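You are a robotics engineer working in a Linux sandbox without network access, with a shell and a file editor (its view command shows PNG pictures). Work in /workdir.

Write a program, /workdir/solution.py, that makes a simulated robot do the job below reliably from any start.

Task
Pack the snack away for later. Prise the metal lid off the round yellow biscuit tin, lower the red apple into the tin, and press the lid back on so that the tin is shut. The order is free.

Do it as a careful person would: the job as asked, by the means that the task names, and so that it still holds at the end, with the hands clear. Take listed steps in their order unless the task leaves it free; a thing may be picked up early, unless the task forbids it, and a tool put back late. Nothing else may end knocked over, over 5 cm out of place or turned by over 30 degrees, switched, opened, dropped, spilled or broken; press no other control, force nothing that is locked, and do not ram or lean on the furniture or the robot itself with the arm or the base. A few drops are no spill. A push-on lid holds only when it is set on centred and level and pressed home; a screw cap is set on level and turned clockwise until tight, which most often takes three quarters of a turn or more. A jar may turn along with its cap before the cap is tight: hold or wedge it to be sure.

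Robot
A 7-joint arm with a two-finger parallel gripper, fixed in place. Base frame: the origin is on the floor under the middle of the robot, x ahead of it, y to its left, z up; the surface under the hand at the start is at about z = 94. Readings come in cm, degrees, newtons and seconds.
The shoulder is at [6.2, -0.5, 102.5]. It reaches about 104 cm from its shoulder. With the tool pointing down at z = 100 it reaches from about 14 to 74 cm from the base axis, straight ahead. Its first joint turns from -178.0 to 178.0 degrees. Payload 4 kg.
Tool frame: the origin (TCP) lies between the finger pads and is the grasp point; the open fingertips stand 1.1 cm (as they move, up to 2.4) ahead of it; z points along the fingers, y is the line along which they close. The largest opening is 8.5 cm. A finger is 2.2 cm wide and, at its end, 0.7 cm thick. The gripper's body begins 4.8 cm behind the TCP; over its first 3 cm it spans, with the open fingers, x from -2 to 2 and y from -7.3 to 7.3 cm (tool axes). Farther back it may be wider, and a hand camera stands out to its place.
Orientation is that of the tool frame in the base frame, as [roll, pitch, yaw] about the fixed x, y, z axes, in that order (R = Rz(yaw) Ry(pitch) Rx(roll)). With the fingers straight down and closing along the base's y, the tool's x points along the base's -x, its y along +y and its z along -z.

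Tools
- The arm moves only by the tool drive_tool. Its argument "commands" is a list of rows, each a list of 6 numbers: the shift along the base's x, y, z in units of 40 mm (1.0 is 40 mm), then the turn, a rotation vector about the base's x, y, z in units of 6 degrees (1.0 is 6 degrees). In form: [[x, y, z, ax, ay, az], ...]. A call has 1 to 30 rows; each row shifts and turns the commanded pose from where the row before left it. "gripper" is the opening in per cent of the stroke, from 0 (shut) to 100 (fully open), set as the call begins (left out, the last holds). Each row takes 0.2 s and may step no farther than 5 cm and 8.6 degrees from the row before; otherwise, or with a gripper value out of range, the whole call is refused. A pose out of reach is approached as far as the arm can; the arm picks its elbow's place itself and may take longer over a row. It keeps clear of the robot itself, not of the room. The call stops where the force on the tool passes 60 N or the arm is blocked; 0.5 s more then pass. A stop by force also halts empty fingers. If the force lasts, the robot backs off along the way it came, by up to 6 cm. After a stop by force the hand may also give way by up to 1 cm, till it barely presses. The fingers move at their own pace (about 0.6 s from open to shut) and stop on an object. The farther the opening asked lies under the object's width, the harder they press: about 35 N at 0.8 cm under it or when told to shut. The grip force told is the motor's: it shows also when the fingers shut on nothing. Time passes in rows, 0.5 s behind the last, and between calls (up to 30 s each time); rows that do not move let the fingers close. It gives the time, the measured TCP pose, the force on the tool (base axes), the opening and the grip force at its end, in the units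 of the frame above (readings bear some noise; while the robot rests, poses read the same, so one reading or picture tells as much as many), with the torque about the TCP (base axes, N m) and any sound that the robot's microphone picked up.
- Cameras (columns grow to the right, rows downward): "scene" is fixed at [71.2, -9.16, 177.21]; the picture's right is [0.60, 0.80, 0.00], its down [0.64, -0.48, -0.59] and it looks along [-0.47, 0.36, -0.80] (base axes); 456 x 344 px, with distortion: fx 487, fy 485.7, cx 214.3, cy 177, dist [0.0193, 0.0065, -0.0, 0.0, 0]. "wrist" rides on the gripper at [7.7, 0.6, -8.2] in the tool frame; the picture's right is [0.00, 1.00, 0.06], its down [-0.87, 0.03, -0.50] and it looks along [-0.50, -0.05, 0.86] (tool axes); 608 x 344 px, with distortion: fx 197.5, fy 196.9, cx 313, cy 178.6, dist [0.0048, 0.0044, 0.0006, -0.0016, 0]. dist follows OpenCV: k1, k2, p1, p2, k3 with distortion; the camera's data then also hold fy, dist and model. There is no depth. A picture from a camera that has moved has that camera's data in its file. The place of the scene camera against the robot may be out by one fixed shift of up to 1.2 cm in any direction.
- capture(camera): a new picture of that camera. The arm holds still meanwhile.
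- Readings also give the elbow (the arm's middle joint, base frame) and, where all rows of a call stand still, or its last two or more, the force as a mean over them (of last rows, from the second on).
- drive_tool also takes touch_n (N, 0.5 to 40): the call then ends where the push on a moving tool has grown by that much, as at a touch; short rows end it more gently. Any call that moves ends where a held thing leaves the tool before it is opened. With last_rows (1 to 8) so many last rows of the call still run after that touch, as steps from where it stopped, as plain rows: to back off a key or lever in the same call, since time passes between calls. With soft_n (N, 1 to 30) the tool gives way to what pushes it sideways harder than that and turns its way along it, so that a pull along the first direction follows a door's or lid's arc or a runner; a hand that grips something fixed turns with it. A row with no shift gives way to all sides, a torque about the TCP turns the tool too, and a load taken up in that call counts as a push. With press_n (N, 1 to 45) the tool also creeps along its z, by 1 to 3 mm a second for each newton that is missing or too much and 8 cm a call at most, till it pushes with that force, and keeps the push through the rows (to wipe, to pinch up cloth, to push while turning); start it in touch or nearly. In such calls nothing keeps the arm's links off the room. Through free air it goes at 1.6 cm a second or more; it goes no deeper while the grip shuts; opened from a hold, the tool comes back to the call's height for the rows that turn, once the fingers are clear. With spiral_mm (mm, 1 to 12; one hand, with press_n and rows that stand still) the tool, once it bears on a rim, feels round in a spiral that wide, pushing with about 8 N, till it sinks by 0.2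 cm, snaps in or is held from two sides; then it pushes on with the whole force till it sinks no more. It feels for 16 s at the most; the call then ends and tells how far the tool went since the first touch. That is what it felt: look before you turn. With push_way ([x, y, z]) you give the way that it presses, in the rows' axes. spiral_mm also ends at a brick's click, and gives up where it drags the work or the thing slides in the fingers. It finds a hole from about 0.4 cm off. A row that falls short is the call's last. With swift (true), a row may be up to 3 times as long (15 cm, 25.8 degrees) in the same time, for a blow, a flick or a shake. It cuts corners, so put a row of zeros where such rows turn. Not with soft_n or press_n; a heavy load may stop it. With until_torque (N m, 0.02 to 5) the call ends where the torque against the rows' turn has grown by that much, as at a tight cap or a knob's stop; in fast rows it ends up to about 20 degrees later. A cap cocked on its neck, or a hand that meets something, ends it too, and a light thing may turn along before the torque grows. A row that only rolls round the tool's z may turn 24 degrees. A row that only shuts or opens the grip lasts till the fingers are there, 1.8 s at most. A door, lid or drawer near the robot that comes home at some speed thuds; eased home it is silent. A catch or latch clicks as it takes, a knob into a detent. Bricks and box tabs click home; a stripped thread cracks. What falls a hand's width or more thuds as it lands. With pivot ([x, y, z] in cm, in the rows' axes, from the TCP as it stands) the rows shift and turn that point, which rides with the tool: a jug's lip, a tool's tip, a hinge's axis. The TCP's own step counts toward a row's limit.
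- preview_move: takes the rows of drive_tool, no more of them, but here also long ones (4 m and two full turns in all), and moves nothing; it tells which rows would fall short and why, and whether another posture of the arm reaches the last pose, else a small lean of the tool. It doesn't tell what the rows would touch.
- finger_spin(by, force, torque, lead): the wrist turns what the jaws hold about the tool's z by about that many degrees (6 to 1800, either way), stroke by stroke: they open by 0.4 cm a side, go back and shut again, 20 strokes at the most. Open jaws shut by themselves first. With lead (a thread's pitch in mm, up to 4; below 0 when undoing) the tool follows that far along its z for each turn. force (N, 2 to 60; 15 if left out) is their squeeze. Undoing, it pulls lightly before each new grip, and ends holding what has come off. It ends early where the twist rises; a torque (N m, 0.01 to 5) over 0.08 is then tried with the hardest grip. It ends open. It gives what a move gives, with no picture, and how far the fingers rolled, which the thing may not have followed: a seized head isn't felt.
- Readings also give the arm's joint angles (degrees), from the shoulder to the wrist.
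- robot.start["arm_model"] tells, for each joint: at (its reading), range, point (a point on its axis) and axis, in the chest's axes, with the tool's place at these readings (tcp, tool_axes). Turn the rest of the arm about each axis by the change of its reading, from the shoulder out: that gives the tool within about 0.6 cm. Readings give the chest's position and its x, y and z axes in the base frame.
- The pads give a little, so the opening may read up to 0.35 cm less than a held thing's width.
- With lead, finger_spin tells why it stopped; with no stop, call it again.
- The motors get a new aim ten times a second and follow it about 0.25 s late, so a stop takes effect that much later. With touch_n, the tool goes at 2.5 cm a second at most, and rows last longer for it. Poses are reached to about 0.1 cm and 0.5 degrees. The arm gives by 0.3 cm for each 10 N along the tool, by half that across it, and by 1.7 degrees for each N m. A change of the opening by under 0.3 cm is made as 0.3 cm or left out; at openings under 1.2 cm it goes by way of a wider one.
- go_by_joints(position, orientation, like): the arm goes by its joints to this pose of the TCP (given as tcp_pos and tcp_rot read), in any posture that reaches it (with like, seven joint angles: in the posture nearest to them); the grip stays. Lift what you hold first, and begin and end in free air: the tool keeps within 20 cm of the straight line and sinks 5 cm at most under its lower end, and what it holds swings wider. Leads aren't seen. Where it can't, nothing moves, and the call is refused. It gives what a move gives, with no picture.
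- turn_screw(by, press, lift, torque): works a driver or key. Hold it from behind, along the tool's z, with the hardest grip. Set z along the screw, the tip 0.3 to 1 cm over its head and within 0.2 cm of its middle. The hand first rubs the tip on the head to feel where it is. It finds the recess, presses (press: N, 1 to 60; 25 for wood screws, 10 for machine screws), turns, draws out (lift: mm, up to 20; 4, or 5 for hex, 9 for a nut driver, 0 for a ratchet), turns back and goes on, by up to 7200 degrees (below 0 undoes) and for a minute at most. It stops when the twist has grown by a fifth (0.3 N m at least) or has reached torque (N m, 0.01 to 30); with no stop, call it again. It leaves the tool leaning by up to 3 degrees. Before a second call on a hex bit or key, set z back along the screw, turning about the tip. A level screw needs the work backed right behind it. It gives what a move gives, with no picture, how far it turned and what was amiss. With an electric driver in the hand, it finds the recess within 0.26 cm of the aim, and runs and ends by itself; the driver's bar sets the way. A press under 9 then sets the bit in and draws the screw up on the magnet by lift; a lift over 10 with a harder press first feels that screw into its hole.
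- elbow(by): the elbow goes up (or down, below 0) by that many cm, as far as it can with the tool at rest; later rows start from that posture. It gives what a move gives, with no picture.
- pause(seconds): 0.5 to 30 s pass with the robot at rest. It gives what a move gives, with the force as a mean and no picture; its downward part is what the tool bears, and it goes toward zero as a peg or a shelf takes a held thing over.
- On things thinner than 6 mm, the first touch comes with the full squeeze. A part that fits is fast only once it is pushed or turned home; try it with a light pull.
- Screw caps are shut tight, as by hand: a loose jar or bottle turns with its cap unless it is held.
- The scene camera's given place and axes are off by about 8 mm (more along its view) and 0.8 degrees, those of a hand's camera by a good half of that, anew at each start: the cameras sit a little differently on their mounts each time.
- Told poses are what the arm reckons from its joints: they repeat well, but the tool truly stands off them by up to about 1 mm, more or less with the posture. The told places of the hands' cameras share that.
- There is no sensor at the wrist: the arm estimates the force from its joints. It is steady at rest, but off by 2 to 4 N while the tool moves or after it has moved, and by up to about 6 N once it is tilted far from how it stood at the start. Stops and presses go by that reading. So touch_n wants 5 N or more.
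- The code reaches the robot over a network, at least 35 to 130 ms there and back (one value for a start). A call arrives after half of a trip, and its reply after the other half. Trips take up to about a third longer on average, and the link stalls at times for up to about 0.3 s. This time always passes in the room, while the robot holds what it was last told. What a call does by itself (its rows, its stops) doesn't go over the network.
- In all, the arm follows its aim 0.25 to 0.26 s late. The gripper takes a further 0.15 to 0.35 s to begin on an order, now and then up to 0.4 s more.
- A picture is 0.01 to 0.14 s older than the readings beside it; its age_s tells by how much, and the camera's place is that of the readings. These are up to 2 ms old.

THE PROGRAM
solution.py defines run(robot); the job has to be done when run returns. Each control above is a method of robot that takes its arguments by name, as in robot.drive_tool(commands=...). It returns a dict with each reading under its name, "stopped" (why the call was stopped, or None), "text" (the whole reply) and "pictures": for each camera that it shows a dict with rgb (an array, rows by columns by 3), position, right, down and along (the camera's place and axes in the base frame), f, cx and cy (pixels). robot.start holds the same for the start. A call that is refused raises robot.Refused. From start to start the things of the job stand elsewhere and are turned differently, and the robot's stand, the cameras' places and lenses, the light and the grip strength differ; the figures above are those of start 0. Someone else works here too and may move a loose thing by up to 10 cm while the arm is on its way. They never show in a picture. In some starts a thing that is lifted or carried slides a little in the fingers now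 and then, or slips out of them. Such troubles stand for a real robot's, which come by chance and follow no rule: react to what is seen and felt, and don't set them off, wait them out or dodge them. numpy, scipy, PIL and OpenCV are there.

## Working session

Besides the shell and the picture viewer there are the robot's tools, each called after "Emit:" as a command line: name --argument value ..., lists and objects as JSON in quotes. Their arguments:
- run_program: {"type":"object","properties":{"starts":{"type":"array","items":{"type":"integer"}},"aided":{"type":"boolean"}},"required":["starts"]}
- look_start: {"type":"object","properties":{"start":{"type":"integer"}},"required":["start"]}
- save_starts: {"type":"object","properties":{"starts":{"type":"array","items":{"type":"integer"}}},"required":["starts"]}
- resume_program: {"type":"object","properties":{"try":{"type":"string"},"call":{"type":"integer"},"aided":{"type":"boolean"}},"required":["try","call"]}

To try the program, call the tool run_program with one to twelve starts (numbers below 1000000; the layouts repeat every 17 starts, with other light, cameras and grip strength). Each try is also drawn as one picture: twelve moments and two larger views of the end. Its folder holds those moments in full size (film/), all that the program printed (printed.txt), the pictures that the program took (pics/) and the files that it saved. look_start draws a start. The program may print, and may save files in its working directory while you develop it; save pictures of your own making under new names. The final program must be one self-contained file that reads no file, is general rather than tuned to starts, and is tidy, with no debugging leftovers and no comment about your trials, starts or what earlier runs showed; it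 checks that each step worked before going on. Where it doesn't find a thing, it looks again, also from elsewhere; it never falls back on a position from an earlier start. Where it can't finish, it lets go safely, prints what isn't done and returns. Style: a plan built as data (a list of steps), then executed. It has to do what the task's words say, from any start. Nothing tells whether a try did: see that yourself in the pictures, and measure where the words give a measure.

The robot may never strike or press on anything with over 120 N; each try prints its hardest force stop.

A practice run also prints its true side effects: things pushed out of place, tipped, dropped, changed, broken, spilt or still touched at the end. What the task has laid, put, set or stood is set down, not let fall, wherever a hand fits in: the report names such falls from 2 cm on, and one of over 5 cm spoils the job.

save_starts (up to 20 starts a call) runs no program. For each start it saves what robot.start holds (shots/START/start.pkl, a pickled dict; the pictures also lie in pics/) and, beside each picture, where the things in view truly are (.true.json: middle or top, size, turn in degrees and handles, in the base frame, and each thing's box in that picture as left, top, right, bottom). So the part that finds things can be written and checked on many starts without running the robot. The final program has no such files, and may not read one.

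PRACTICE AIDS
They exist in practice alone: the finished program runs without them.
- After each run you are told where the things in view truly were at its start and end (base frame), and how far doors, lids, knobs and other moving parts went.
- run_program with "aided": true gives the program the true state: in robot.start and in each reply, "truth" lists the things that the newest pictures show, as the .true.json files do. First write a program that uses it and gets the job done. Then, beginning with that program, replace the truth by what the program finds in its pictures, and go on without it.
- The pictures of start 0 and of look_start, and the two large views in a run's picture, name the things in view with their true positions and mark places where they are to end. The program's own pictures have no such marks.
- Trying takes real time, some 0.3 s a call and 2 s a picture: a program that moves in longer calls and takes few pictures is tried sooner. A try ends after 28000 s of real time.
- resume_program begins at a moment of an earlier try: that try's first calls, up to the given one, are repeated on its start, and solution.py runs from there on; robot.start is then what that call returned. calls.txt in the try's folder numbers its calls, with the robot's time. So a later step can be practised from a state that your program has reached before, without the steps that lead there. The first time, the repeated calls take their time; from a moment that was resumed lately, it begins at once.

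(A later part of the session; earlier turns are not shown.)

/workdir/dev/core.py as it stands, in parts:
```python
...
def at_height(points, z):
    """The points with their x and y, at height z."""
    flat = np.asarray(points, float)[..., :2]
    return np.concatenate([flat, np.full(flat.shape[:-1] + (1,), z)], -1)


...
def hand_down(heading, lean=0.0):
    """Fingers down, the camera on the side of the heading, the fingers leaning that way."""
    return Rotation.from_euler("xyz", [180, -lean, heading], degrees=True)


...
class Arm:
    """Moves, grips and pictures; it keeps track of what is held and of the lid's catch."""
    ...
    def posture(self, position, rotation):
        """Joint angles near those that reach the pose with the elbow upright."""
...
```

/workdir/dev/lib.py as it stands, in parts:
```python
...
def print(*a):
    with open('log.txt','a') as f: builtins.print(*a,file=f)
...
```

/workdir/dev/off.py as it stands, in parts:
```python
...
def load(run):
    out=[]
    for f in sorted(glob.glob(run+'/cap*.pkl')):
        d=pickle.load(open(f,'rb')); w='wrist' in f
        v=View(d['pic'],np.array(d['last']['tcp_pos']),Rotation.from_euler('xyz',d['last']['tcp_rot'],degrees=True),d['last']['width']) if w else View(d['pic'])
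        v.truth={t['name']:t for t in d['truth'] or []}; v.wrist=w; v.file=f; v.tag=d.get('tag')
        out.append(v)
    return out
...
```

```bash
cd /workdir && cat runs/007_start11/log.txt | cut -c1-330 | head -20; echo; awk '/STEP press the lid home/{c++} c<2' runs/007_start5/log.txt | cut -c1-230 | head -150
```

```text
STEP find the tin and the apple
  REFUSED go_by_joints {'position': [16.516577808748213, 32.335921554035224, 135.0], 'like': [72.00000000000001, -3.376033666108774, 0.0, 55.686432803994805, 0.0, 105.68960086211487, 0.0], 'orientation': [180.0, -21.999999999999993, 72.0]} it found no way there; nothing moved
  drive  5.0 [32.88, 2.52, 124.01] [176.5, -3.6, 157.9] F [-0.4, -0.2, 0.9] w 8.53 0.1 j3 120.9   [('out of reach, approached as far as the arm can', 'row 5 (row 5: joint 6, 7 at its end (1 is at the shoulder); short by 2.5 cm and 6.0 degrees)')]
  drive  5.8 [32.79, 2.61, 123.9] [176.5, -3.6, 157.4] F [-0.5, -0.3, -0.4] w 8.53 0.1 j3 121.4   [('out of reach, approached as far as the arm can', 'row 1 (row 1: joint 6, 7 at its end (1 is at the shoulder); short by 2.3 cm and 5.0 degrees)')]
  drive  6.5 [32.78, 2.73, 123.9] [176.5, -3.6, 157.4] F [-1.2, -0.5, -1.2] w 8.53 0.1 j3 121.4   [('out of reach, approached as far as the arm can', 'row 1 (row 1: joint 6, 7 at its end (1 is at the shoulder); short by 2.3 cm and 5.0 degrees)')]
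FAILED the hand did not get there (out of reach)
STEP find the tin and the apple
  REFUSED go_by_joints {'position': [16.516577808748213, 32.335921554035224, 135.0], 'like': [72.00000000000001, -3.376033666108774, 0.0, 55.686432803994805, 0.0, 105.68960086211487, 0.0], 'orientation': [180.0, -21.999999999999993, 72.0]} it found no way there; nothing moved
  drive  7.4 [32.72, 2.8, 123.89] [176.0, -3.4, 157.0] F [-1.8, -0.7, -0.1] w 8.53 0.0 j3 122.6   [('out of reach, approached as far as the arm can', 'row 1 (row 1: joint 6, 7 at its end (1 is at the shoulder); short by 2.3 cm and 5.0 degrees)')]
  drive  8.2 [32.63, 2.86, 123.81] [176.0, -3.4, 156.4] F [-0.2, -0.5, -0.4] w 8.53 0.0 j3 123.1   [('out of reach, approached as far as the arm can', 'row 1 (row 1: joint 6, 7 at its end (1 is at the shoulder); short by 2.3 cm and 5.0 degrees)')]
  drive  8.9 [32.55, 2.95, 123.79] [176.0, -3.4, 156.5] F [-0.7, -0.1, 0.1] w 8.53 0.0 j3 123.5   [('out of reach, approached as far as the arm can', 'row 1 (row 1: joint 6, 7 at its end (1 is at the shoulder); short by 2.3 cm and 5.0 degrees)')]
FAILED the hand did not get there (out of reach)
STEP find the tin and the apple
  REFUSED go_by_joints {'position': [16.516577808748213, 32.335921554035224, 135.0], 'like': [72.00000000000001, -3.376033666108774, 0.0, 55.686432803994805, 0.0, 105.68960086211487, 0.0], 'orientation': [180.0, -21.999999999999993, 72.0]} it found no way there; nothing moved
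  drive  9.8 [32.47, 3.03, 123.68] [176.0, -3.4, 155.9] F [0.8, 0.6, 1.0] w 8.53 0.1 j3 123.9   [('out of reach, approached as far as the arm can', 'row 1 (row 1: joint 6, 7 at its end (1 is at the shoulder); short by 2.3 cm and 5.0 degrees)')]
  drive  10.6 [32.44, 3.17, 123.7] [176.0, -3.4, 156.0] F [0.2, -0.3, 1.2] w 8.53 0.2 j3 124.1   [('out of reach, approached as far as the arm can', 'row 1 (row 1: joint 6, 7 at its end (1 is at the shoulder); short by 2.3 cm and 5.0 degrees)')]
  drive  11.4 [32.27, 3.26, 123.63] [175.5, -3.2, 155.5] F [0.2, -1.2, 1.1] w 8.53 0.0 j3 125.5   [('out of reach, approached as far as the arm can', 'row 1 (row 1: joint 6, 7 at its end (1 is at the shoulder); short by 2.2 cm and 5.0 degrees)')]
FAILED the hand did not get there (out of reach)
STEP find the tin and the apple
  REFUSED go_by_joints {'position': [16.516577808748213, 32.335921554035224, 135.0], 'like': [72.00000000000001, -3.376033666108774, 0.0, 55.686432803994805, 0.0, 105.68960086211487, 0.0], 'orientation': [180.0, -21.999999999999993, 72.0]} it found no way there; nothing moved

STEP find the tin and the apple
  REFUSED go_by_joints {'position': [16.516577808748213, 32.335921554035224, 135.0], 'like': [72.00000000000001, -3.38813681511822, 0.0, 55.72952225245709, 0.0, 105.65861456266205, 0.0], 'orientation': [180.0, -21.999999999999993,
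  drive  6.4 [17.19, 32.09, 134.66] [179.6, -21.5, 75.3] F [0.2, -0.7, -0.1] w 8.5 0.1 j3 46.9   [('out of reach, approached as far as the arm can', "row 16 (row 16: the arm would meet the robot's body; short by 0.8 cm and 3.0 deg
  drive  7.9 [16.55, 32.32, 134.91] [179.9, -21.9, 72.3] F [-1.4, 0.5, 0.0] w 8.5 0.0 j3 48.9   
  CAP 1 wrist [('biscuit tin', [49.6, 15.4, 99.0], 0), ('apple', [26.6, 38.8, 98.0], 0)]
  go_by  14.8 [34.28, 15.01, 134.96] [179.9, -22.1, 28.0] F [-2.0, 2.1, 1.0] w 8.5 0.1 j3 0.0   
  CAP 2 wrist [('biscuit tin', [49.6, 15.4, 99.0], 0), ('apple', [26.6, 38.8, 98.0], 0), ('lid', [49.6, 15.4, 103.5], 0)]
  go_by  17.9 [49.86, 3.69, 134.95] [180.0, -22.0, 5.0] F [-1.2, -0.6, 1.5] w 8.5 0.1 j3 3.1   
  CAP 3 wrist [('biscuit tin', [49.6, 15.4, 99.0], 0), ('apple', [26.6, 38.8, 98.0], 0), ('lid', [49.6, 15.4, 103.5], 0)]
   -> find_lid Ring(centre=([ 49.23,  14.93, 102.9 ]), normal=([0., 0., 1.]), radius=9.95)
   -> find_apple None
   -> find_apple Ball(centre=([26.58, 38.18, 97.6 ]), radius=(3.6289961989407))
STEP measure the tin
  go_by  21.5 [49.36, 14.83, 118.89] [179.8, -0.1, 19.1] F [-0.6, -0.4, -0.2] w 8.5 0.1 j3 -2.5   
  CAP 4 wrist [('biscuit tin', [49.6, 15.4, 99.0], 0), ('apple', [26.6, 38.8, 98.0], 0), ('lid', [49.6, 15.4, 103.5], 0)]
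   -> find_lid Ring(centre=([ 49.25,  14.97, 103.24]), normal=([0., 0., 1.]), radius=9.95)
  go_by  25.0 [44.57, 13.36, 134.99] [179.9, -21.8, 19.2] F [-0.8, -0.5, 0.4] w 8.5 0.0 j3 -3.0   
  CAP 5 wrist [('biscuit tin', [49.6, 15.4, 99.0], 0), ('apple', [26.6, 38.8, 98.0], 0), ('lid', [49.6, 15.4, 103.5], 0)]
  go_by  31.4 [49.3, 14.97, 116.21] [-179.9, 0.2, -66.0] F [-0.3, -0.3, 1.6] w 8.5 0.0 j3 1.1   
  CAP 6 wrist [('biscuit tin', [49.6, 15.4, 99.0], 0), ('apple', [26.6, 38.8, 98.0], 0), ('lid', [49.6, 15.4, 103.5], 0)]
  go_by  42.1 [49.31, 15.02, 112.74] [179.9, 0.2, 104.1] F [-1.1, 0.6, 1.2] w 8.5 0.0 j3 -2.3   
  CAP 7 wrist [('biscuit tin', [49.6, 15.4, 99.0], 0), ('apple', [26.6, 38.8, 98.0], 0), ('lid', [49.6, 15.4, 103.5], 0)]
  go_by  48.3 [49.34, 14.96, 119.18] [179.8, -0.1, 19.4] F [-1.0, -0.7, -0.3] w 8.5 0.1 j3 0.1   
  CAP 8 wrist [('biscuit tin', [49.6, 15.4, 99.0], 0), ('apple', [26.6, 38.8, 98.0], 0), ('lid', [49.6, 15.4, 103.5], 0)]
   -> calibrate (Ring(centre=([ 49.54,  15.36, 103.44]), normal=([0., 0., 1.]), radius=(9.901113262923547)), ([ 0.15, -0.05, -0.18,  0.35,  0.41,  0.38]))
  go_by  50.7 [49.54, 15.37, 119.41] [179.8, -0.1, 19.4] F [-2.2, -1.0, -0.4] w 8.5 0.0 j3 0.1   
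  CAP 9 wrist [('biscuit tin', [49.6, 15.4, 99.0], 0), ('apple', [26.6, 38.8, 98.0], 0), ('lid', [49.6, 15.4, 103.5], 0)]
   -> find_lid Ring(centre=([ 49.56,  15.38, 103.47]), normal=([0., 0., 1.]), radius=(9.901113262923547))
  drive {'gripper': 47.05882352941177} 53.7 [49.55, 15.35, 119.4] [179.8, -0.1, 19.4] F [-2.2, -1.0, -0.4] w 3.95 0.2 j3 0.1   
  drive  55.2 [49.6, 15.37, 109.85] [179.8, -0.1, 19.4] F [-1.5, 0.5, 0.4] w 3.95 0.2 j3 -0.5   
  CAP 10 wrist [('biscuit tin', [49.6, 15.4, 99.0], 0), ('apple', [26.6, 38.8, 98.0], 0), ('lid', [49.6, 15.4, 103.5], 0)]
  drive  57.3 [49.48, 15.39, 108.79] [179.8, -0.1, 19.4] F [-0.7, -1.2, 1.5] w 3.95 0.0 j3 -0.6   
  drive {'touch_n': 6} 58.7 [49.59, 15.4, 107.2] [179.8, -0.1, 19.4] F [-0.5, 0.7, 1.8] w 3.95 0.1 j3 -0.6   
  drive {'touch_n': 6} 62.4 [49.61, 15.39, 105.92] [179.9, -0.1, 19.4] F [-0.8, -0.5, 1.6] w 3.95 0.8 j3 -0.7 stopped in row 15: the force on the tool changed by as much   
  drive {'touch_n': 6} 64.0 [49.59, 15.39, 105.93] [180.0, -0.2, 19.4] F [-0.9, 0.2, 1.2] w 3.95 0.1 j3 -0.7 stopped in row 5: the force on the tool changed by as much a  
   -> land -0.10307737030889541
  CAP 11 wrist [('biscuit tin', [49.6, 15.4, 99.0], 0), ('apple', [26.6, 38.8, 98.0], 0), ('lid', [49.6, 15.4, 103.5], 0)]
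STEP find room for the lid
   -> parking_spot [58.5 -7.5]
STEP grip the lid by its knob
  drive  66.2 [49.39, 15.47, 106.25] [-179.9, 0.3, 19.4] F [-0.4, -0.6, 1.1] w 3.95 0.0 j3 -0.8   
  drive {'gripper': 0.0} 68.6 [49.39, 15.46, 106.27] [-179.9, 0.3, 19.4] F [-0.2, -1.0, 0.1] w 2.13 38.6 j3 -0.8  HEARD pop 
STEP prise the lid off
  drive  70.4 [49.32, 15.44, 108.89] [-179.9, 0.2, 19.4] F [-1.5, 1.1, -0.9] w 2.13 38.7 j3 -0.8   
  drive  71.7 [49.26, 15.41, 112.86] [-179.9, 0.3, 19.4] F [-1.2, 0.1, -0.7] w 2.13 38.9 j3 -0.7   
  CAP 12 wrist [('biscuit tin', [49.5, 15.5, 99.0], 0), ('apple', [26.6, 38.8, 98.0], 0), ('lid', [49.4, 15.5, 110.2], 0)]
   -> held_lid Ring(centre=([ 49.33,  15.44, 109.96]), normal=([0., 0., 1.]), radius=(9.901113262923547))
STEP set the lid down
   -> parking_spot [58.5 -7.5]
  go_by  75.2 [58.5, -7.5, 112.89] [179.9, -0.1, -8.2] F [0.1, 0.6, -1.2] w 2.03 38.6 j3 0.7   
  CAP 13 wrist [('biscuit tin', [49.5, 15.5, 99.0], 0), ('apple', [26.6, 38.8, 98.0], 0), ('lid', [58.6, -7.6, 109.8], 4)]
   -> held_lid Ring(centre=([ 58.61,  -7.54, 109.6 ]), normal=([0.01, 0.08, 1.  ]), radius=(9.901113262923547))
  drive  77.4 [58.41, -7.66, 112.39] [-175.6, 0.1, -8.1] F [-0.6, -0.8, -1.0] w 2.03 38.6 j3 -0.5   
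  drive {'touch_n': 6} 83.0 [58.37, -7.7, 100.57] [-175.6, 0.1, -8.1] F [-0.4, -1.0, -0.8] w 2.03 39.2 j3 -0.7   
  drive {'touch_n': 6} 86.5 [58.4, -7.69, 99.38] [-175.8, 0.1, -8.1] F [-0.7, 0.6, 1.9] w 2.03 38.8 j3 -0.7 stopped in row 14: the force on the tool changed by as much   
  drive {'touch_n': 6} 88.1 [58.39, -7.7, 99.38] [-175.7, 0.0, -8.1] F [-0.8, 0.5, 2.0] w 2.03 38.8 j3 -0.7 stopped in row 5: the force on the tool changed by as much a  
   -> land -0.10123091998679001
  drive {'gripper': 47.05882352941177} 89.5 [58.39, -7.71, 99.37] [-175.2, 0.2, -8.1] F [-0.2, 0.0, 1.0] w 3.99 0.0 j3 -0.8   
  drive  91.9 [58.38, -7.68, 112.79] [-175.7, -0.1, -8.1] F [-0.3, 0.5, 0.2] w 3.99 0.0 j3 -0.2   
STEP pick up the apple
  drive {'gripper': 100.0} 93.5 [58.37, -7.69, 112.81] [-175.7, 0.0, -8.1] F [-0.5, 0.6, 0.7] w 8.5 0.0 j3 -0.2   
  go_by  97.5 [26.54, 38.19, 117.67] [-179.9, -0.1, 61.7] F [1.5, -0.9, 0.5] w 8.5 0.1 j3 -3.2   
  CAP 14 wrist [('biscuit tin', [49.5, 15.5, 99.0], 0), ('apple', [26.6, 38.8, 98.0], 0)]
   -> find_apple Ball(centre=([26.59, 38.7 , 98.37]), radius=(3.5494187768989858))
  go_by  101.1 [26.55, 38.7, 112.8] [179.9, 0.0, 31.8] F [-0.9, 0.3, 1.7] w 8.47 0.1 j3 1.1   
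  drive  102.3 [26.58, 38.67, 106.84] [179.9, 0.1, 31.9] F [-0.1, -0.2, 0.4] w 8.5 0.0 j3 0.5   
  CAP 15 wrist [('biscuit tin', [49.5, 15.5, 99.0], 0), ('apple', [26.6, 38.8, 98.0], 0)]
   -> find_apple Ball(centre=([26.58, 38.75, 98.37]), radius=(3.6145118929165045))
  drive  104.3 [26.55, 38.76, 104.48] [179.9, 0.1, 31.9] F [1.0, -1.0, 0.1] w 8.5 0.1 j3 0.3   
  drive {'touch_n': 6} 107.7 [26.56, 38.76, 98.07] [179.9, 0.1, 31.9] F [0.7, -0.5, 2.1] w 8.47 0.1 j3 -0.2   
  drive {'gripper': 0.0} 109.6 [26.55, 38.81, 98.17] [179.9, 0.0, 31.9] F [0.6, -0.2, 5.5] w 7.31 37.7 j3 -0.2   
  drive  112.4 [26.55, 38.84, 112.76] [179.9, 0.0, 31.9] F [-1.9, -0.6, -1.5] w 7.31 37.8 j3 -0.8   
STEP lower the apple into the tin
  go_by  115.0 [49.47, 15.38, 118.26] [179.8, 0.2, 19.5] F [-0.9, 0.6, -2.9] w 7.31 37.4 j3 1.5   
  CAP 16 wrist [('biscuit tin', [49.5, 15.5, 99.0], 0), ('apple', [49.5, 15.4, 118.2], 0), ('lid', [58.5, -7.6, 96.4], 0)]
   -> find_rim Ring(centre=([ 49.48,  15.44, 103.23]), normal=([0., 0., 1.]), radius=(9.701113262923547))
  drive  117.8 [49.38, 15.44, 110.04] [179.8, 0.1, 19.5] F [-2.2, -0.1, -1.4] w 7.31 37.8 j3 0.9   
  drive {'touch_n': 6} 122.8 [49.51, 15.45, 99.66] [179.8, 0.2, 19.5] F [-0.2, 0.3, 0.2] w 7.31 36.9 j3 0.5   
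  drive {'touch_n': 6} 126.1 [49.48, 15.45, 98.6] [179.9, 0.1, 19.5] F [-0.3, -0.2, 2.7] w 7.31 37.9 j3 0.4 stopped in row 13: the force on the tool changed by as much   
  drive {'touch_n': 6} 127.5 [49.48, 15.45, 98.59] [179.9, 0.0, 19.5] F [-0.4, -0.1, 2.8] w 7.31 37.7 j3 0.4 stopped in row 4: the force on the tool changed by as much a  
   -> land 0.11774613679823176
  drive {'gripper': 100.0} 129.0 [49.48, 15.45, 98.59] [179.9, 0.0, 19.5] F [-0.2, -0.2, 2.5] w 8.5 0.2 j3 0.4   
  drive  131.4 [49.44, 15.45, 112.86] [179.9, -0.1, 19.5] F [-0.6, 0.1, -1.3] w 8.5 0.0 j3 0.4   
STEP see that the apple is in the tin
  go_by  132.7 [49.51, 15.45, 118.25] [179.9, -0.1, 19.5] F [-1.2, 1.0, 0.6] w 8.5 0.1 j3 0.5   
  CAP 17 wrist [('biscuit tin', [49.5, 15.5, 99.0], 0), ('apple', [49.5, 15.4, 98.4], 0), ('lid', [58.5, -7.6, 96.4], 0)]
   -> find_rim Ring(centre=([ 49.55,  15.43, 103.23]), normal=([0., 0., 1.]), radius=(9.701113262923547))
   -> find_apple Ball(centre=([49.46, 15.36, 98.77]), radius=(3.5340937306086837))
STEP pick up the lid
  go_by  136.2 [58.48, -7.54, 112.32] [-179.7, -0.1, -8.0] F [-2.7, -0.5, -0.1] w 8.5 0.1 j3 0.4   
  CAP 18 wrist [('biscuit tin', [49.5, 15.5, 99.0], 0), ('apple', [49.5, 15.4, 98.4], 0), ('lid', [58.5, -7.6, 96.4], 0)]
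   -> find_lid Ring(centre=([58.52, -7.68, 96.29]), normal=([0., 0., 1.]), radius=(9.901113262923547))
  drive {'gripper': 47.05882352941177} 139.0 [58.47, -7.5, 112.34] [-179.8, -0.2, -7.9] F [-2.7, -0.5, -0.3] w 3.99 0.0 j3 0.4   
  drive  140.5 [58.49, -7.69, 102.69] [-179.8, 0.1, -8.4] F [-1.2, -0.7, 2.2] w 3.99 0.1 j3 0.3   
  CAP 19 wrist [('biscuit tin', [49.5, 15.5, 99.0], 0), ('apple', [49.5, 15.4, 98.4], 0), ('lid', [58.5, -7.6, 96.4], 0)]
  drive  142.6 [58.49, -7.67, 101.57] [-179.8, 0.1, -8.4] F [-1.7, -1.1, 1.6] w 3.99 0.1 j3 0.3   
  drive {'touch_n': 6} 144.0 [58.52, -7.69, 100.05] [-179.8, 0.1, -8.4] F [-1.1, 0.4, 0.8] w 3.99 0.0 j3 0.3   
  drive {'touch_n': 6} 147.4 [58.54, -7.67, 98.82] [-179.8, 0.1, -8.4] F [-0.8, 0.6, 3.2] w 3.99 0.6 j3 0.3 stopped in row 14: the force on the tool changed by as much   
  drive {'touch_n': 6} 149.0 [58.53, -7.67, 98.82] [-179.9, 0.0, -8.4] F [-0.7, 1.7, 3.0] w 3.99 0.1 j3 0.3 stopped in row 5: the force on the tool changed by as much a  
   -> land 0.010878768023289354
  drive  149.8 [58.49, -7.59, 99.15] [179.6, -0.2, -7.9] F [0.1, 0.1, 1.0] w 3.99 0.1 j3 0.3   
  drive {'gripper': 0.0} 151.2 [58.49, -7.59, 99.12] [179.8, -0.2, -8.1] F [-0.6, -0.1, 0.7] w 2.13 38.5 j3 0.3   
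STEP set the lid on the tin
  drive  153.6 [58.44, -7.56, 112.83] [179.8, -0.1, -8.1] F [-1.0, -0.2, -2.7] w 2.13 38.5 j3 0.8   
  go_by  155.1 [58.66, 4.88, 114.88] [-179.8, -0.2, 19.4] F [0.0, -1.6, -1.1] w 2.13 38.3 j3 -1.1   
  CAP 20 wrist [('biscuit tin', [49.5, 15.5, 99.0], 0), ('apple', [49.5, 15.4, 98.4], 0), ('lid', [58.6, 4.9, 112.2], 0)]
   -> find_rim Ring(centre=([ 49.77,  15.52, 103.23]), normal=([0., 0., 1.]), radius=(9.701113262923547))
  go_by  158.3 [49.5, 15.48, 112.83] [-180.0, -0.2, 19.5] F [-0.1, -0.3, -1.2] w 2.13 39.1 j3 -0.5   
  drive  159.1 [49.53, 15.46, 110.81] [-180.0, -0.2, 19.4] F [-0.8, 0.4, 1.2] w 2.13 38.4 j3 -0.6   
  CAP 21 wrist [('biscuit tin', [49.5, 15.5, 99.0], 0), ('apple', [49.5, 15.4, 98.4], 0), ('lid', [49.5, 15.5, 108.1], 0)]
   -> held_lid Ring(centre=([ 49.45,  15.49, 107.85]), normal=([0., 0., 1.]), radius=(9.901113262923547))
  drive  161.3 [49.65, 15.38, 110.31] [-180.0, -0.1, 19.4] F [-0.8, 0.2, 0.8] w 2.13 38.9 j3 -0.6   
  drive {'touch_n': 6} 163.1 [49.66, 15.39, 107.5] [-179.9, 0.0, 19.4] F [-1.4, -0.4, 2.4] w 2.13 38.9 j3 -0.7   
  drive {'touch_n': 6} 166.7 [49.56, 15.43, 106.23] [179.8, -0.3, 19.4] F [-0.8, -0.3, 0.7] w 2.13 38.9 j3 -0.8 stopped in row 15: the force on the tool changed by as much  HEARD snap 
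  drive {'touch_n': 6} 167.9 [49.66, 15.44, 106.23] [179.8, 0.2, 19.4] F [-1.5, 0.5, 1.6] w 2.13 39.2 j3 -0.7 stopped in row 3: the force on the tool changed by as much a  
   -> land -0.030129743875050963
STEP press the lid home
  drive {'gripper': 47.05882352941177} 169.3 [49.66, 15.44, 106.23] [179.8, 0.2, 19.4] F [-1.4, 0.3, 1.5] w 4.09 0.0 j3 -0.7   
  drive {'touch_n': 6} 171.4 [49.67, 15.44, 105.92] [179.9, 0.0, 19.4] F [-1.1, -0.3, 2.3] w 4.09 0.0 j3 -0.8 stopped in row 7: the force on the tool changed by as much a  
  drive {'touch_n': 6} 173.1 [49.66, 15.43, 105.92] [179.9, 0.1, 19.4] F [-1.4, -0.4, 2.1] w 4.09 0.1 j3 -0.8 stopped in row 5: the force on the tool changed by as much a  
   -> land -0.010000000000005116
  drive {'press_n': 25} 175.2 [49.65, 15.45, 105.92] [180.0, -0.5, 19.4] F [-4.6, -1.7, 24.0] w 3.85 7.7 j3 -0.9   
  drive  176.1 [49.61, 15.38, 107.3] [-179.9, 0.2, 19.4] F [-1.4, -2.0, 0.9] w 4.03 0.1 j3 -0.9 stopped in row 3: the held thing left the tool; the commande  
FAILED the hand did not get there (stopped in row 3: the held thing left the tool; the commanded pose is now the measured one)
  drive  178.1 [49.63, 15.43, 112.68] [-179.9, 0.2, 19.4] F [-1.2, -1.0, -0.2] w 4.03 0.1 j3 -0.8   
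STEP grip the lid by its knob
  go_by  179.6 [49.5, 15.37, 119.41] [-179.9, 0.1, 19.4] F [-0.7, 0.1, -0.8] w 4.03 0.0 j3 -0.7   
  CAP 22 wrist [('biscuit tin', [49.7, 15.4, 99.0], 0), ('apple', [49.5, 15.4, 98.4], 0), ('lid', [49.7, 15.4, 103.5], 0)]
   -> find_lid Ring(centre=([ 49.72,  15.39, 103.36]), normal=([0., 0., 1.]), radius=(9.901113262923547))
  drive  182.4 [49.67, 15.35, 109.81] [-179.9, 0.1, 19.4] F [-1.9, 0.0, 0.8] w 4.03 0.0 j3 -1.2   
  CAP 23 wrist [('biscuit tin', [49.7, 15.4, 99.0], 0), ('apple', [49.5, 15.4, 98.4], 0), ('lid', [49.7, 15.4, 103.5], 0)]
  drive  184.5 [49.66, 15.49, 108.75] [-179.9, 0.1, 19.4] F [0.5, 0.8, 2.0] w 4.03 0.2 j3 -1.3   
  drive {'touch_n': 6} 185.9 [49.64, 15.46, 107.14] [-179.9, 0.2, 19.4] F [0.4, -0.3, 1.1] w 4.03 0.1 j3 -1.3   
  drive {'touch_n': 6} 189.4 [49.65, 15.43, 105.92] [-179.9, 0.1, 19.4] F [-2.2, -1.6, 1.8] w 4.03 0.4 j3 -1.4 stopped in row 14: the force on the tool changed by as much   
  drive {'touch_n': 6} 190.9 [49.63, 15.43, 105.92] [-179.9, 0.1, 19.4] F [-2.6, -2.0, 2.1] w 4.03 0.2 j3 -1.4 stopped in row 5: the force on the tool changed by as much a  
   -> land 0.012435677454107008
  drive  191.8 [49.61, 15.42, 106.15] [-179.9, 0.1, 19.4] F [-0.9, -0.9, -0.3] w 4.03 0.0 j3 -1.4   
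  drive {'gripper': 0.0} 193.9 [49.63, 15.42, 106.3] [180.0, -0.4, 19.4] F [-1.4, -0.4, 1.9] w 2.13 39.0 j3 -1.4   
STEP prise the lid off
  drive  195.9 [49.62, 15.4, 106.86] [180.0, -0.4, 19.4] F [-2.0, 0.6, -1.5] w 2.13 39.5 j3 -1.4  HEARD pop 
  drive  197.3 [49.6, 15.41, 108.75] [180.0, -0.4, 19.4] F [-1.1, 0.1, -2.1] w 2.13 38.6 j3 -1.4   
  drive  198.5 [49.62, 15.4, 112.79] [180.0, -0.4, 19.4] F [0.2, 0.4, -1.6] w 2.13 38.6 j3 -1.4   
  CAP 24 wrist [('biscuit tin', [49.7, 15.4, 99.0], 0), ('apple', [49.5, 15.4, 98.4], 0), ('lid', [49.7, 15.4, 110.0], 0)]
   -> held_lid Ring(centre=([ 49.61,  15.41, 109.8 ]), normal=([0., 0., 1.]), radius=(9.901113262923547))
STEP set the lid down
   -> parking_spot [58.5 -7.5]
  go_by  201.8 [58.53, -7.51, 112.76] [180.0, 0.1, -8.4] F [-0.6, 1.0, -0.8] w 2.13 38.8 j3 0.1   
  CAP 25 wrist [('biscuit tin', [49.7, 15.4, 99.0], 0), ('apple', [49.5, 15.4, 98.4], 0), ('lid', [58.6, -7.5, 110.1], 0)]
   -> held_lid Ring(centre=([ 58.44,  -7.48, 109.87]), normal=([0., 0., 1.]), radius=(9.901113262923547))
  drive  204.0 [58.53, -7.52, 112.34] [180.0, 0.0, -8.3] F [-1.0, -1.1, 0.3] w 2.13 38.9 j3 0.1   
```

Emit:
save_starts --starts '[17,28,45,62,79,96,113,130,1001,1002,1003,1004,1005,1006,1007,1008,1009,1010,1011,1012]'

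```text
shots/17: start.pkl, pics/000_scene.true.json, pics/000_wrist.true.json
shots/28: start.pkl, pics/000_scene.true.json, pics/000_wrist.true.json
shots/45: start.pkl, pics/000_scene.true.json, pics/000_wrist.true.json
shots/62: start.pkl, pics/000_scene.true.json, pics/000_wrist.true.json
shots/79: start.pkl, pics/000_scene.true.json, pics/000_wrist.true.json
shots/96: start.pkl, pics/000_scene.true.json, pics/000_wrist.true.json
shots/113: start.pkl, pics/000_scene.true.json, pics/000_wrist.true.json
shots/130: start.pkl, pics/000_scene.true.json, pics/000_wrist.true.json
shots/1001: start.pkl, pics/000_scene.true.json, pics/000_wrist.true.json
shots/1002: start.pkl, pics/000_scene.true.json, pics/000_wrist.true.json
shots/1003: start.pkl, pics/000_scene.true.json, pics/000_wrist.true.json
shots/1004: start.pkl, pics/000_scene.true.json, pics/000_wrist.true.json
shots/1005: start.pkl, pics/000_scene.true.json, pics/000_wrist.true.json
shots/1006: start.pkl, pics/000_scene.true.json, pics/000_wrist.true.json
shots/1007: start.pkl, pics/000_scene.true.json, pics/000_wrist.true.json
shots/1008: start.pkl, pics/000_scene.true.json, pics/000_wrist.true.json
shots/1009: start.pkl, pics/000_scene.true.json, pics/000_wrist.true.json
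shots/1010: start.pkl, pics/000_scene.true.json, pics/000_wrist.true.json
shots/1011: start.pkl, pics/000_scene.true.json, pics/000_wrist.true.json
shots/1012: start.pkl, pics/000_scene.true.json, pics/000_wrist.true.json
```

```bash
cd /workdir && cat > dev/st.py <<'E'
import pickle,glob,json,os
for s in sorted(int(os.path.basename(d)) for d in glob.glob('shots/*') if os.path.exists(d+'/start.pkl')):
    d=pickle.load(open(f'shots/{s}/start.pkl','rb'))
    T=json.load(open(f'shots/{s}/pics/000_scene.true.json'))
    T=T if isinstance(T,list) else T.get('things',T)
    T={t['name']:t for t in T}
    print(s,s%17,d['tcp_pos'],d['tcp_rot'][2],[round(j) for j in d['joint angles']],[(T[n]['centre'],T[n]['size']) for n in('biscuit tin','apple') if n in T])
E
python3 dev/st.py; python3 -c "
import pickle
d=pickle.load(open('/workdir/shots/0/start.pkl','rb')); print(d['arm_model'])"
```

```text
0 0 [34.1, 15.91, 126.31] 179.9 [24, 5, -6, 61, 1, 114, 150] [([46.9, 24.5, 98.3], [19.6, 19.6, 8.5]), ([23.0, 25.0, 97.3], [7.5, 7.5, 6.6])]
1 1 [42.02, 18.56, 122.32] -179.9 [14, 16, -21, 56, 6, 109, 148] [([51.8, 16.2, 98.9], [19.6, 19.6, 8.5]), ([13.6, 40.9, 98.0], [7.5, 7.5, 6.6])]
2 2 [34.74, -14.47, 121.37] 180.0 [0, 2, 28, 74, -1, 104, -152] [([47.5, 10.2, 98.0], [19.6, 19.6, 8.5]), ([23.0, 19.8, 97.1], [7.5, 7.5, 6.6])]
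3 3 [37.51, 3.43, 121.79] 179.9 [-58, 17, -91, 72, 18, 108, 153] [([49.2, 13.7, 98.4], [19.6, 19.6, 8.5]), ([23.9, 38.5, 97.5], [7.5, 7.5, 6.6])]
4 4 [37.59, -2.35, 122.49] 180.0 [107, -24, 73, 73, 25, 112, 154] [([48.2, 18.9, 99.1], [19.6, 19.6, 8.5]), ([39.6, 42.7, 98.2], [7.5, 7.5, 6.6])]
5 5 [38.42, 25.26, 122.35] 180.0 [35, 16, -4, 55, 1, 109, 141] [([49.6, 15.4, 99.0], [19.6, 19.6, 8.5]), ([26.6, 38.8, 98.0], [7.5, 7.5, 6.6])]
6 6 [41.1, 20.57, 122.24] 180.0 [22, 16, -13, 56, 4, 109, 147] [([56.4, 13.2, 98.9], [19.6, 19.6, 8.5]), ([17.2, 24.1, 97.9], [7.5, 7.5, 6.6])]
7 7 [34.02, -16.02, 124.9] -180.0 [7, 4, 42, 66, -3, 111, -146] [([49.8, 9.3, 99.0], [19.6, 19.6, 8.5]), ([30.1, 31.6, 98.1], [7.5, 7.5, 6.6])]
8 8 [34.56, 30.32, 122.45] 180.0 [47, 17, 0, 54, 0, 110, 134] [([48.5, 10.8, 99.1], [19.6, 19.6, 8.5]), ([30.2, 4.6, 98.2], [7.5, 7.5, 6.6])]
9 9 [37.44, -3.94, 121.69] 179.9 [105, -26, 71, 75, 26, 112, 154] [([52.3, 8.6, 98.3], [19.6, 19.6, 8.5]), ([25.1, 34.2, 97.4], [7.5, 7.5, 6.6])]
10 10 [28.61, 24.52, 124.35] -179.9 [48, 5, 1, 64, 0, 110, 133] [([49.2, 15.0, 97.7], [19.6, 19.6, 8.5]), ([28.0, 20.5, 96.7], [7.5, 7.5, 6.6])]
11 11 [37.27, -5.38, 121.31] -180.0 [9, 1, 19, 75, 0, 104, -169] [([43.3, 20.3, 97.9], [19.6, 19.6, 8.5]), ([39.3, 47.6, 97.0], [7.5, 7.5, 6.6])]
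12 12 [32.59, 32.49, 122.16] -179.9 [53, 17, 4, 54, -2, 109, 131] [([48.8, 10.3, 98.8], [19.6, 19.6, 8.5]), ([32.6, 31.1, 97.8], [7.5, 7.5, 6.6])]
13 13 [36.96, -7.11, 120.71] -179.9 [6, 1, 20, 76, 0, 103, -166] [([46.8, 22.9, 97.3], [19.6, 19.6, 8.5]), ([15.8, 34.6, 96.4], [7.5, 7.5, 6.6])]
14 14 [33.44, -17.11, 122.4] -179.9 [-7, 2, 27, 72, -1, 106, -146] [([52.2, 10.5, 99.0], [19.6, 19.6, 8.5]), ([25.1, 23.9, 98.1], [7.5, 7.5, 6.6])]
15 15 [40.8, 20.43, 121.47] -179.9 [23, 15, -11, 58, 3, 107, 147] [([51.1, 16.7, 98.1], [19.6, 19.6, 8.5]), ([11.6, 26.3, 97.2], [7.5, 7.5, 6.6])]
16 16 [17.93, 33.03, 124.26] -179.9 [73, 8, 4, 62, 0, 111, 111] [([45.0, 16.4, 98.5], [19.6, 19.6, 8.5]), ([42.1, 39.7, 97.5], [7.5, 7.5, 6.6])]
17 0 [30.99, 21.32, 123.75] 180.0 [40, 4, 0, 67, 0, 109, 140] [([46.9, 24.5, 98.3], [19.6, 19.6, 8.5]), ([23.0, 25.0, 97.3], [7.5, 7.5, 6.6])]
28 11 [36.27, 10.1, 121.24] 179.9 [123, -17, 79, 76, 18, 107, 141] [([43.3, 20.3, 97.9], [19.6, 19.6, 8.5]), ([39.3, 47.6, 97.0], [7.5, 7.5, 6.6])]
45 11 [11.37, 35.87, 121.32] 180.0 [83, 8, 3, 67, 0, 105, 99] [([43.3, 20.3, 97.9], [19.6, 19.6, 8.5]), ([39.3, 47.6, 97.0], [7.5, 7.5, 6.6])]
62 11 [32.0, 19.78, 121.34] 180.0 [38, 3, 2, 73, 0, 104, 143] [([43.3, 20.3, 97.9], [19.6, 19.6, 8.5]), ([39.3, 47.6, 97.0], [7.5, 7.5, 6.6])]
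79 11 [37.56, -2.75, 121.31] -179.9 [104, -24, 72, 76, 24, 110, 156] [([43.3, 20.3, 97.9], [19.6, 19.6, 8.5]), ([39.3, 47.6, 97.0], [7.5, 7.5, 6.6])]
96 11 [35.77, 11.61, 121.26] 179.9 [12, 2, -10, 74, 0, 104, 158] [([43.3, 20.3, 97.9], [19.6, 19.6, 8.5]), ([39.3, 47.6, 97.0], [7.5, 7.5, 6.6])]
113 11 [36.34, 9.7, 121.31] 179.9 [17, 2, 0, 74, 0, 104, 162] [([43.3, 20.3, 97.9], [19.6, 19.6, 8.5]), ([39.3, 47.6, 97.0], [7.5, 7.5, 6.6])]
130 11 [31.32, 33.67, 121.29] -180.0 [55, 17, 3, 56, -1, 108, 128] [([43.3, 20.3, 97.9], [19.6, 19.6, 8.5]), ([39.3, 47.6, 97.0], [7.5, 7.5, 6.6])]
1001 15 [38.69, 24.8, 121.51] -179.9 [36, 15, -1, 58, 0, 107, 143] [([51.0, 16.7, 98.1], [19.6, 19.6, 8.5]), ([11.6, 26.3, 97.2], [7.5, 7.5, 6.6])]
1002 16 [13.83, 34.99, 121.87] -179.9 [79, 8, 2, 66, 0, 106, 103] [([45.0, 16.3, 98.5], [19.6, 19.6, 8.5]), ([42.1, 39.7, 97.5], [7.5, 7.5, 6.6])]
1003 0 [37.47, 3.47, 121.68] -180.0 [111, -18, 78, 75, 18, 108, 152] [([46.9, 24.5, 98.3], [19.6, 19.6, 8.5]), ([23.0, 25.0, 97.3], [7.5, 7.5, 6.6])]
1004 1 [42.86, 16.65, 122.29] -180.0 [7, 17, -27, 56, 8, 109, 149] [([51.8, 16.2, 98.9], [19.6, 19.6, 8.5]), ([13.6, 40.9, 98.0], [7.5, 7.5, 6.6])]
1005 2 [33.59, -16.96, 121.3] -180.0 [-5, 2, 29, 74, -1, 104, -147] [([47.5, 10.2, 98.0], [19.6, 19.6, 8.5]), ([23.0, 19.8, 97.1], [7.5, 7.5, 6.6])]
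1006 3 [28.66, 24.36, 125.24] 179.9 [48, 6, 1, 62, 0, 112, 133] [([49.2, 13.7, 98.4], [19.6, 19.6, 8.5]), ([23.9, 38.5, 97.5], [7.5, 7.5, 6.6])]
1007 4 [35.3, 12.96, 125.17] 180.0 [8, 4, -17, 64, 1, 112, 155] [([48.3, 18.9, 99.1], [19.6, 19.6, 8.5]), ([39.6, 42.7, 98.2], [7.5, 7.5, 6.6])]
1008 5 [15.55, 34.18, 122.31] -179.7 [78, 7, 4, 66, 0, 107, 107] [([49.6, 15.4, 99.0], [19.6, 19.6, 8.5]), ([26.6, 38.8, 98.0], [7.5, 7.5, 6.6])]
1009 6 [19.26, 32.3, 122.23] 180.0 [71, 6, 4, 67, 0, 106, 113] [([56.4, 13.2, 98.9], [19.6, 19.6, 8.5]), ([17.2, 24.1, 97.9], [7.5, 7.5, 6.6])]
1010 7 [29.74, 23.03, 122.39] -180.0 [45, 4, 1, 70, 0, 106, 136] [([49.8, 9.3, 99.0], [19.6, 19.6, 8.5]), ([30.1, 31.6, 98.1], [7.5, 7.5, 6.6])]
1011 8 [37.63, 0.61, 122.48] 179.9 [110, -22, 74, 73, 23, 111, 151] [([48.5, 10.8, 99.1], [19.6, 19.6, 8.5]), ([30.2, 4.6, 98.2], [7.5, 7.5, 6.6])]
1012 9 [37.66, -0.11, 121.67] 179.9 [109, -23, 74, 75, 23, 110, 152] [([52.3, 8.6, 98.3], [19.6, 19.6, 8.5]), ([25.1, 34.2, 97.4], [7.5, 7.5, 6.6])]
{'at': [24.51, 5.18, -5.67, 60.67, 0.6, 114.25, 150.02], 'range': [[-175.0, 175.0], [-126.0, 126.0], [-175.0, 175.0], [2.0, 145.0], [-175.0, 175.0], [-117.0, 117.0], [-175.0, 175.0]], 'point': [[6.0, 0.0, -12.84], [6.22, -0.49, 0.0], [8.22, -0.28, 20.95], [9.62, 1.06, 41.91], [25.78, 11.1, 50.45], [34.15, 15.93, 54.79], [34.12, 15.93, 38.04]], 'axis': [[0.0, 0.0, 1.0], [-0.4149, 0.9099, 0.0], [-0.0821, -0.0374, -0.9959], [-0.5024, 0.8646, 0.0089], [-0.7906, -0.4552, -0.4095], [-0.4987, 0.8668, -0.0007], [0.0009, 0.0013, 1.0]], 'slides': [False, False, False, False, False, False, False], 'tcp': [34.11, 15.91, 23.84], 'tool_axes': [[-1.0, 0.0011, 0.0009], [0.0011, 1.0, -0.0013], [-0.0009, -0.0013, -1.0]]}
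```

```bash
cd /workdir && cat > dev/exp1.py <<'E'

def run(robot):
    arm=Arm(robot); S=robot.start
    def back():
        try: r=robot.go_by_joints(position=S['tcp_pos'],orientation=S['tcp_rot'],like=S['joint angles']); return 'back %s'%np.round(np.array(r['joint angles'])-S['joint angles'])
        except robot.Refused as e: return 'BACK REFUSED'
    for (d,b,z,lean) in [(34,72,135,22),(34,60,135,22),(34,45,135,22),(32,28,135,22),(44,5,135,22),(34,72,128,22),(34,72,122,0),(44,72,135,22),(36,95,135,22),(24,45,135,22),(36,-15,135,22)]:
        p=at_height(arm.shoulder+hand_down(b).apply([d,0,0]),z); R=hand_down(b,lean)
        try:
            r=robot.go_by_joints(position=p.tolist(),orientation=R.as_euler('xyz',degrees=True).tolist(),like=arm.posture(p,R).tolist())
            print(d,b,z,'ok',r['clock'],np.round(r['joint angles']),r['stopped'],back())
        except robot.Refused as e: print(d,b,z,'REFUSED',e)
E
cat dev/core.py dev/exp1.py > solution.py
```

```text
(no output)
```

Emit:
run_program --starts '[5,11,9]' --aided true

```text
start 5: the program ran to its end; ended at 111 s after 18 calls; force stops 0; side effects: none; picture: runs/009_start5/film.png
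truly, at the start (base frame, cm): biscuit tin middle [49.6, 15.4, 99.0], turned -52.0 degrees; apple middle [26.6, 38.8, 98.0], turned 114.0 degrees; lid middle [49.6, 15.4, 103.5], turned -52.0 degrees; teaspoon middle [36.2, 47.1, 95.5], turned 12.0 degrees; sugar bowl lid middle [28.9, 55.9, 102.3], turned -4.0 degrees; sugar bowl middle [28.9, 55.9, 98.0], turned -4.0 degrees
truly, at the end (base frame, cm): biscuit tin middle [49.6, 15.4, 99.0], turned -52.0 degrees; apple middle [26.6, 38.8, 98.0], turned 114.0 degrees; lid middle [49.6, 15.4, 103.5], turned -52.0 degrees; teaspoon middle [36.2, 47.1, 95.5], turned 12.0 degrees; sugar bowl lid middle [28.9, 55.9, 102.3], turned -4.0 degrees; sugar bowl middle [28.9, 55.9, 98.0], turned -4.0 degrees
34 72 135 REFUSED it found no way there; nothing moved
34 60 135 REFUSED it found no way there; nothing moved
34 45 135 ok 8.0 [ 44.  -3.  -1.  56.   0. 106.   0.] None back [-0.  0. -1. -0.  0.  0. -0.]
32 28 135 ok 23.8 [ 32.  -6.   4.  58.   0. 106.  -0.] None back [-1. -0. -2.  0.  1. -0. -1.]
44 5 135 ok 39.5 [  6.  11.   3.  40.  -1. 107.   1.] None back [ 0. -0.  0.  0.  0. -0. -0.]
34 72 128 REFUSED it found no way there; nothing moved
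34 72 122 ok 55.5 [ 67.   5.  -6.  69.   1. 106.  -0.] None back [-1. -0. -1.  0.  0. -0. -0.]
44 72 135 ok 71.2 [ 70.  11.  -2.  39.   1. 107.  -0.] None back [ 1. -0.  1.  0. -0. -0.  0.]
36 95 135 REFUSED it found no way there; nothing moved
24 45 135 ok 87.1 [ 45. -16.   0.  64.   0. 109.   0.] None back [ 2. -0.  2.  0. -0. -0.  0.]
36 -15 135 ok 102.9 [ -3.  -1.  12.  54.   0. 106.   0.] None back [-1. -0. -2.  0.  0. -0. -0.]

start 11: the program ran to its end; ended at 130 s after 18 calls; force stops 0; side effects: none; picture: runs/009_start11/film.png
truly, at the start (base frame, cm): biscuit tin middle [43.3, 20.3, 97.9], turned -51.0 degrees; apple middle [39.3, 47.6, 97.0], turned 56.0 degrees; lid middle [43.3, 20.3, 102.5], turned -51.0 degrees; bamboo trivet middle [70.8, -17.7, 94.1], turned -2.0 degrees
truly, at the end (base frame, cm): biscuit tin middle [43.3, 20.3, 97.9], turned -51.0 degrees; apple middle [39.3, 47.6, 97.0], turned 56.0 degrees; lid middle [43.3, 20.3, 102.5], turned -51.0 degrees
34 72 135 REFUSED it found no way there; nothing moved
34 60 135 REFUSED it found no way there; nothing moved
34 45 135 ok 9.4 [ 35.  -3.  -8.  56.  -1. 106.   1.] None back [-4.  0. -4. -0.  0.  0.  0.]
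32 28 135 ok 28.0 [ 26.  -6.  -1.  58.  -1. 106.   0.] None back [-8.  0. -8. -0. -0.  0.  0.]
44 5 135 ok 46.6 [  4.  11.  -1.  39.   0. 108.   0.] None back [-3.  0. -4. -0.  0.  0. -0.]
34 72 128 REFUSED it found no way there; nothing moved
34 72 122 ok 65.2 [ 67.   5.  -5.  69.   0. 106.  -0.] None back [15. -0. 16.  0. -0.  0.  1.]
44 72 135 ok 83.7 [ 71.  11.  -1.  39.  -0. 108.   0.] None back [11. -0. 12.  0. -0.  0.  0.]
36 95 135 REFUSED it found no way there; nothing moved
24 45 135 ok 102.3 [ 48. -16.   2.  64.   1. 109.  -1.] None back [-1.  0. -1. -0.  0.  0.  0.]
36 -15 135 ok 120.8 [  5.  -1.  19.  54.   0. 106.   0.] None back [-3. -0. -4.  0.  0. -0. -0.]

start 9: the program ran to its end; ended at 152 s after 20 calls; force stops 0; side effects: none; picture: runs/009_start9/film.png
truly, at the start (base frame, cm): biscuit tin middle [52.3, 8.6, 98.3], turned -38.0 degrees; apple middle [25.1, 34.2, 97.4], turned -129.0 degrees; lid middle [52.3, 8.6, 102.9], turned -38.0 degrees
truly, at the end (base frame, cm): biscuit tin middle [52.3, 8.6, 98.3], turned -38.0 degrees; apple middle [25.1, 34.2, 97.4], turned -129.0 degrees; lid middle [52.3, 8.6, 102.9], turned -38.0 degrees
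34 72 135 REFUSED it found no way there; nothing moved
34 60 135 ok 8.5 [ 69.  -4.   8.  56.   1. 106.  -1.] None back [ 1. -1. -1. -0.  1.  1. -1.]
34 45 135 ok 25.4 [ 48.  -4.   3.  56.   1. 106.  -0.] None back [ 0. -1. -1.  0.  1.  0. -1.]
32 28 135 ok 42.1 [ 31.  -6.   3.  58.   0. 106.  -0.] None back [ 1. -1. -1.  0.  1.  1. -1.]
44 5 135 ok 59.0 [  5.  11.   1.  39.  -0. 108.   0.] None back [ 1. -1. -0. -0.  1.  1. -1.]
34 72 128 ok 75.8 [72. -9.  0. 75. -0. 92.  1.] None back [ 1. -1. -1.  0.  1.  0. -1.]
34 72 122 ok 92.5 [ 74.   5.   3.  69.   0. 106.   0.] None back [ 0. -1. -1.  0.  1.  0. -1.]
44 72 135 ok 109.4 [ 73.  11.   2.  40.  -0. 107.   1.] None back [ 1. -1. -1.  0.  1.  1. -2.]
36 95 135 REFUSED it found no way there; nothing moved
24 45 135 ok 126.2 [ 48. -16.   2.  64.   1. 109.  -0.] None back [ 0. -1. -0.  0.  0.  0. -1.]
36 -15 135 ok 143.1 [ -2.  -1.  13.  54.   0. 106.  -0.] None back [ 0. -1. -1.  0.  1.  0. -1.]
```

```bash
cd /workdir && cat > dev/exp1.py <<'E'

def run(robot):
    arm=Arm(robot); S=robot.start
    P=[(32,28,135,22),(34,72,135,22),(41,72,135,22),(44,5,135,22),(41,95,135,22),(24,45,135,22),(41,-15,135,22),(27,78,117,0),(45,20,112,0),(50,-10,112,0),(25,10,112,0),(57,55,112,0)]
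    def go(i):
        d,b,z,lean=P[i]
        p=at_height(arm.shoulder+hand_down(b).apply([d,0,0]),z); R=hand_down(b,lean)
        try:
            r=robot.go_by_joints(position=p.tolist(),orientation=R.as_euler('xyz',degrees=True).tolist(),like=arm.posture(p,R).tolist())
            return r
        except robot.Refused as e: return None
    cur=0; go(0)
    todo={(i,j) for i in range(len(P)) for j in range(len(P)) if i!=j}
    M=np.full((len(P),len(P)),0)
    rng=np.random.default_rng(0)
    while todo:
        c=[j for (i,j) in todo if i==cur]
        if c: j=c[0]; todo.discard((cur,j))
        else: j=sorted(todo)[rng.integers(len(todo))][0] if rng.random()<0.7 else 0
        r=go(j)
        if c: M[cur,j]=999 if r is None else round(r['joint angles'][2])
        if r: cur=j
    print(M)
E
cat dev/core.py dev/exp1.py > solution.py
```

```text
(no output)
```

Emit:
run_program --starts '[5]' --aided true

```text
start 5: the program did not end by itself; ended at 28346 s after 89275 calls; force stops 0; side effects: none; picture: runs/010_start5/film.png
truly, at the start (base frame, cm): biscuit tin middle [49.6, 15.4, 99.0], turned -52.0 degrees; apple middle [26.6, 38.8, 98.0], turned 114.0 degrees; lid middle [49.6, 15.4, 103.5], turned -52.0 degrees; teaspoon middle [36.2, 47.1, 95.5], turned 12.0 degrees; sugar bowl lid middle [28.9, 55.9, 102.3], turned -4.0 degrees; sugar bowl middle [28.9, 55.9, 98.0], turned -4.0 degrees
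truly, at the end (base frame, cm): biscuit tin middle [49.6, 15.4, 99.0], turned -52.0 degrees; apple middle [26.6, 38.8, 98.0], turned 114.0 degrees; lid middle [49.6, 15.4, 103.5], turned -52.0 degrees
truly, parts that move: near cable flap turns from 0 (shut) to 100 (open) degrees: -0 at the start, -0 to -0 on the way, -0 at the end; far cable flap turns from 0 (shut) to 100 (open) degrees: -0 at the start, -0 to -0 on the way, -0 at the end
```

```bash
cd /workdir; ls runs/010_start5; wc -l runs/010_start5/calls.txt; head -5 runs/010_start5/calls.txt | cut -c1-300; tail -3 runs/010_start5/calls.txt | cut -c1-300
```

```text
calls.txt
film
film.png
pics
printed.txt
solution.py
26735 runs/010_start5/calls.txt
1 7.8 s go_by_joints
2 9.5 s go_by_joints
3 12.0 s go_by_joints
4 15.2 s go_by_joints
5 19.2 s go_by_joints
26733 28343.6 s go_by_joints
26734 28345.0 s go_by_joints
26735 28345.8 s go_by_joints
```

```bash
cd /workdir && python3 - <<'E'
s=open('dev/exp1.py').read()
s=s.replace("    while todo:\n","    for _ in range(220):\n        if not todo: break\n")
open('dev/exp1.py','w').write(s)
w=open('dev/wrap.py').read()
w=w.replace("            s.k+=1\n","            s.k+=1\n            if s.k>900: raise SystemExit('too many calls')\n")
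open('dev/wrap.py','w').write(w)
E
grep -n "range(220)" -A3 dev/exp1.py; grep -n "while" dev/exp1.py; cat dev/core.py dev/exp1.py > solution.py
```

```text
16:    for _ in range(220):
17-        if not todo: break
18-        c=[j for (i,j) in todo if i==cur]
19-        if c: j=c[0]; todo.discard((cur,j))
```

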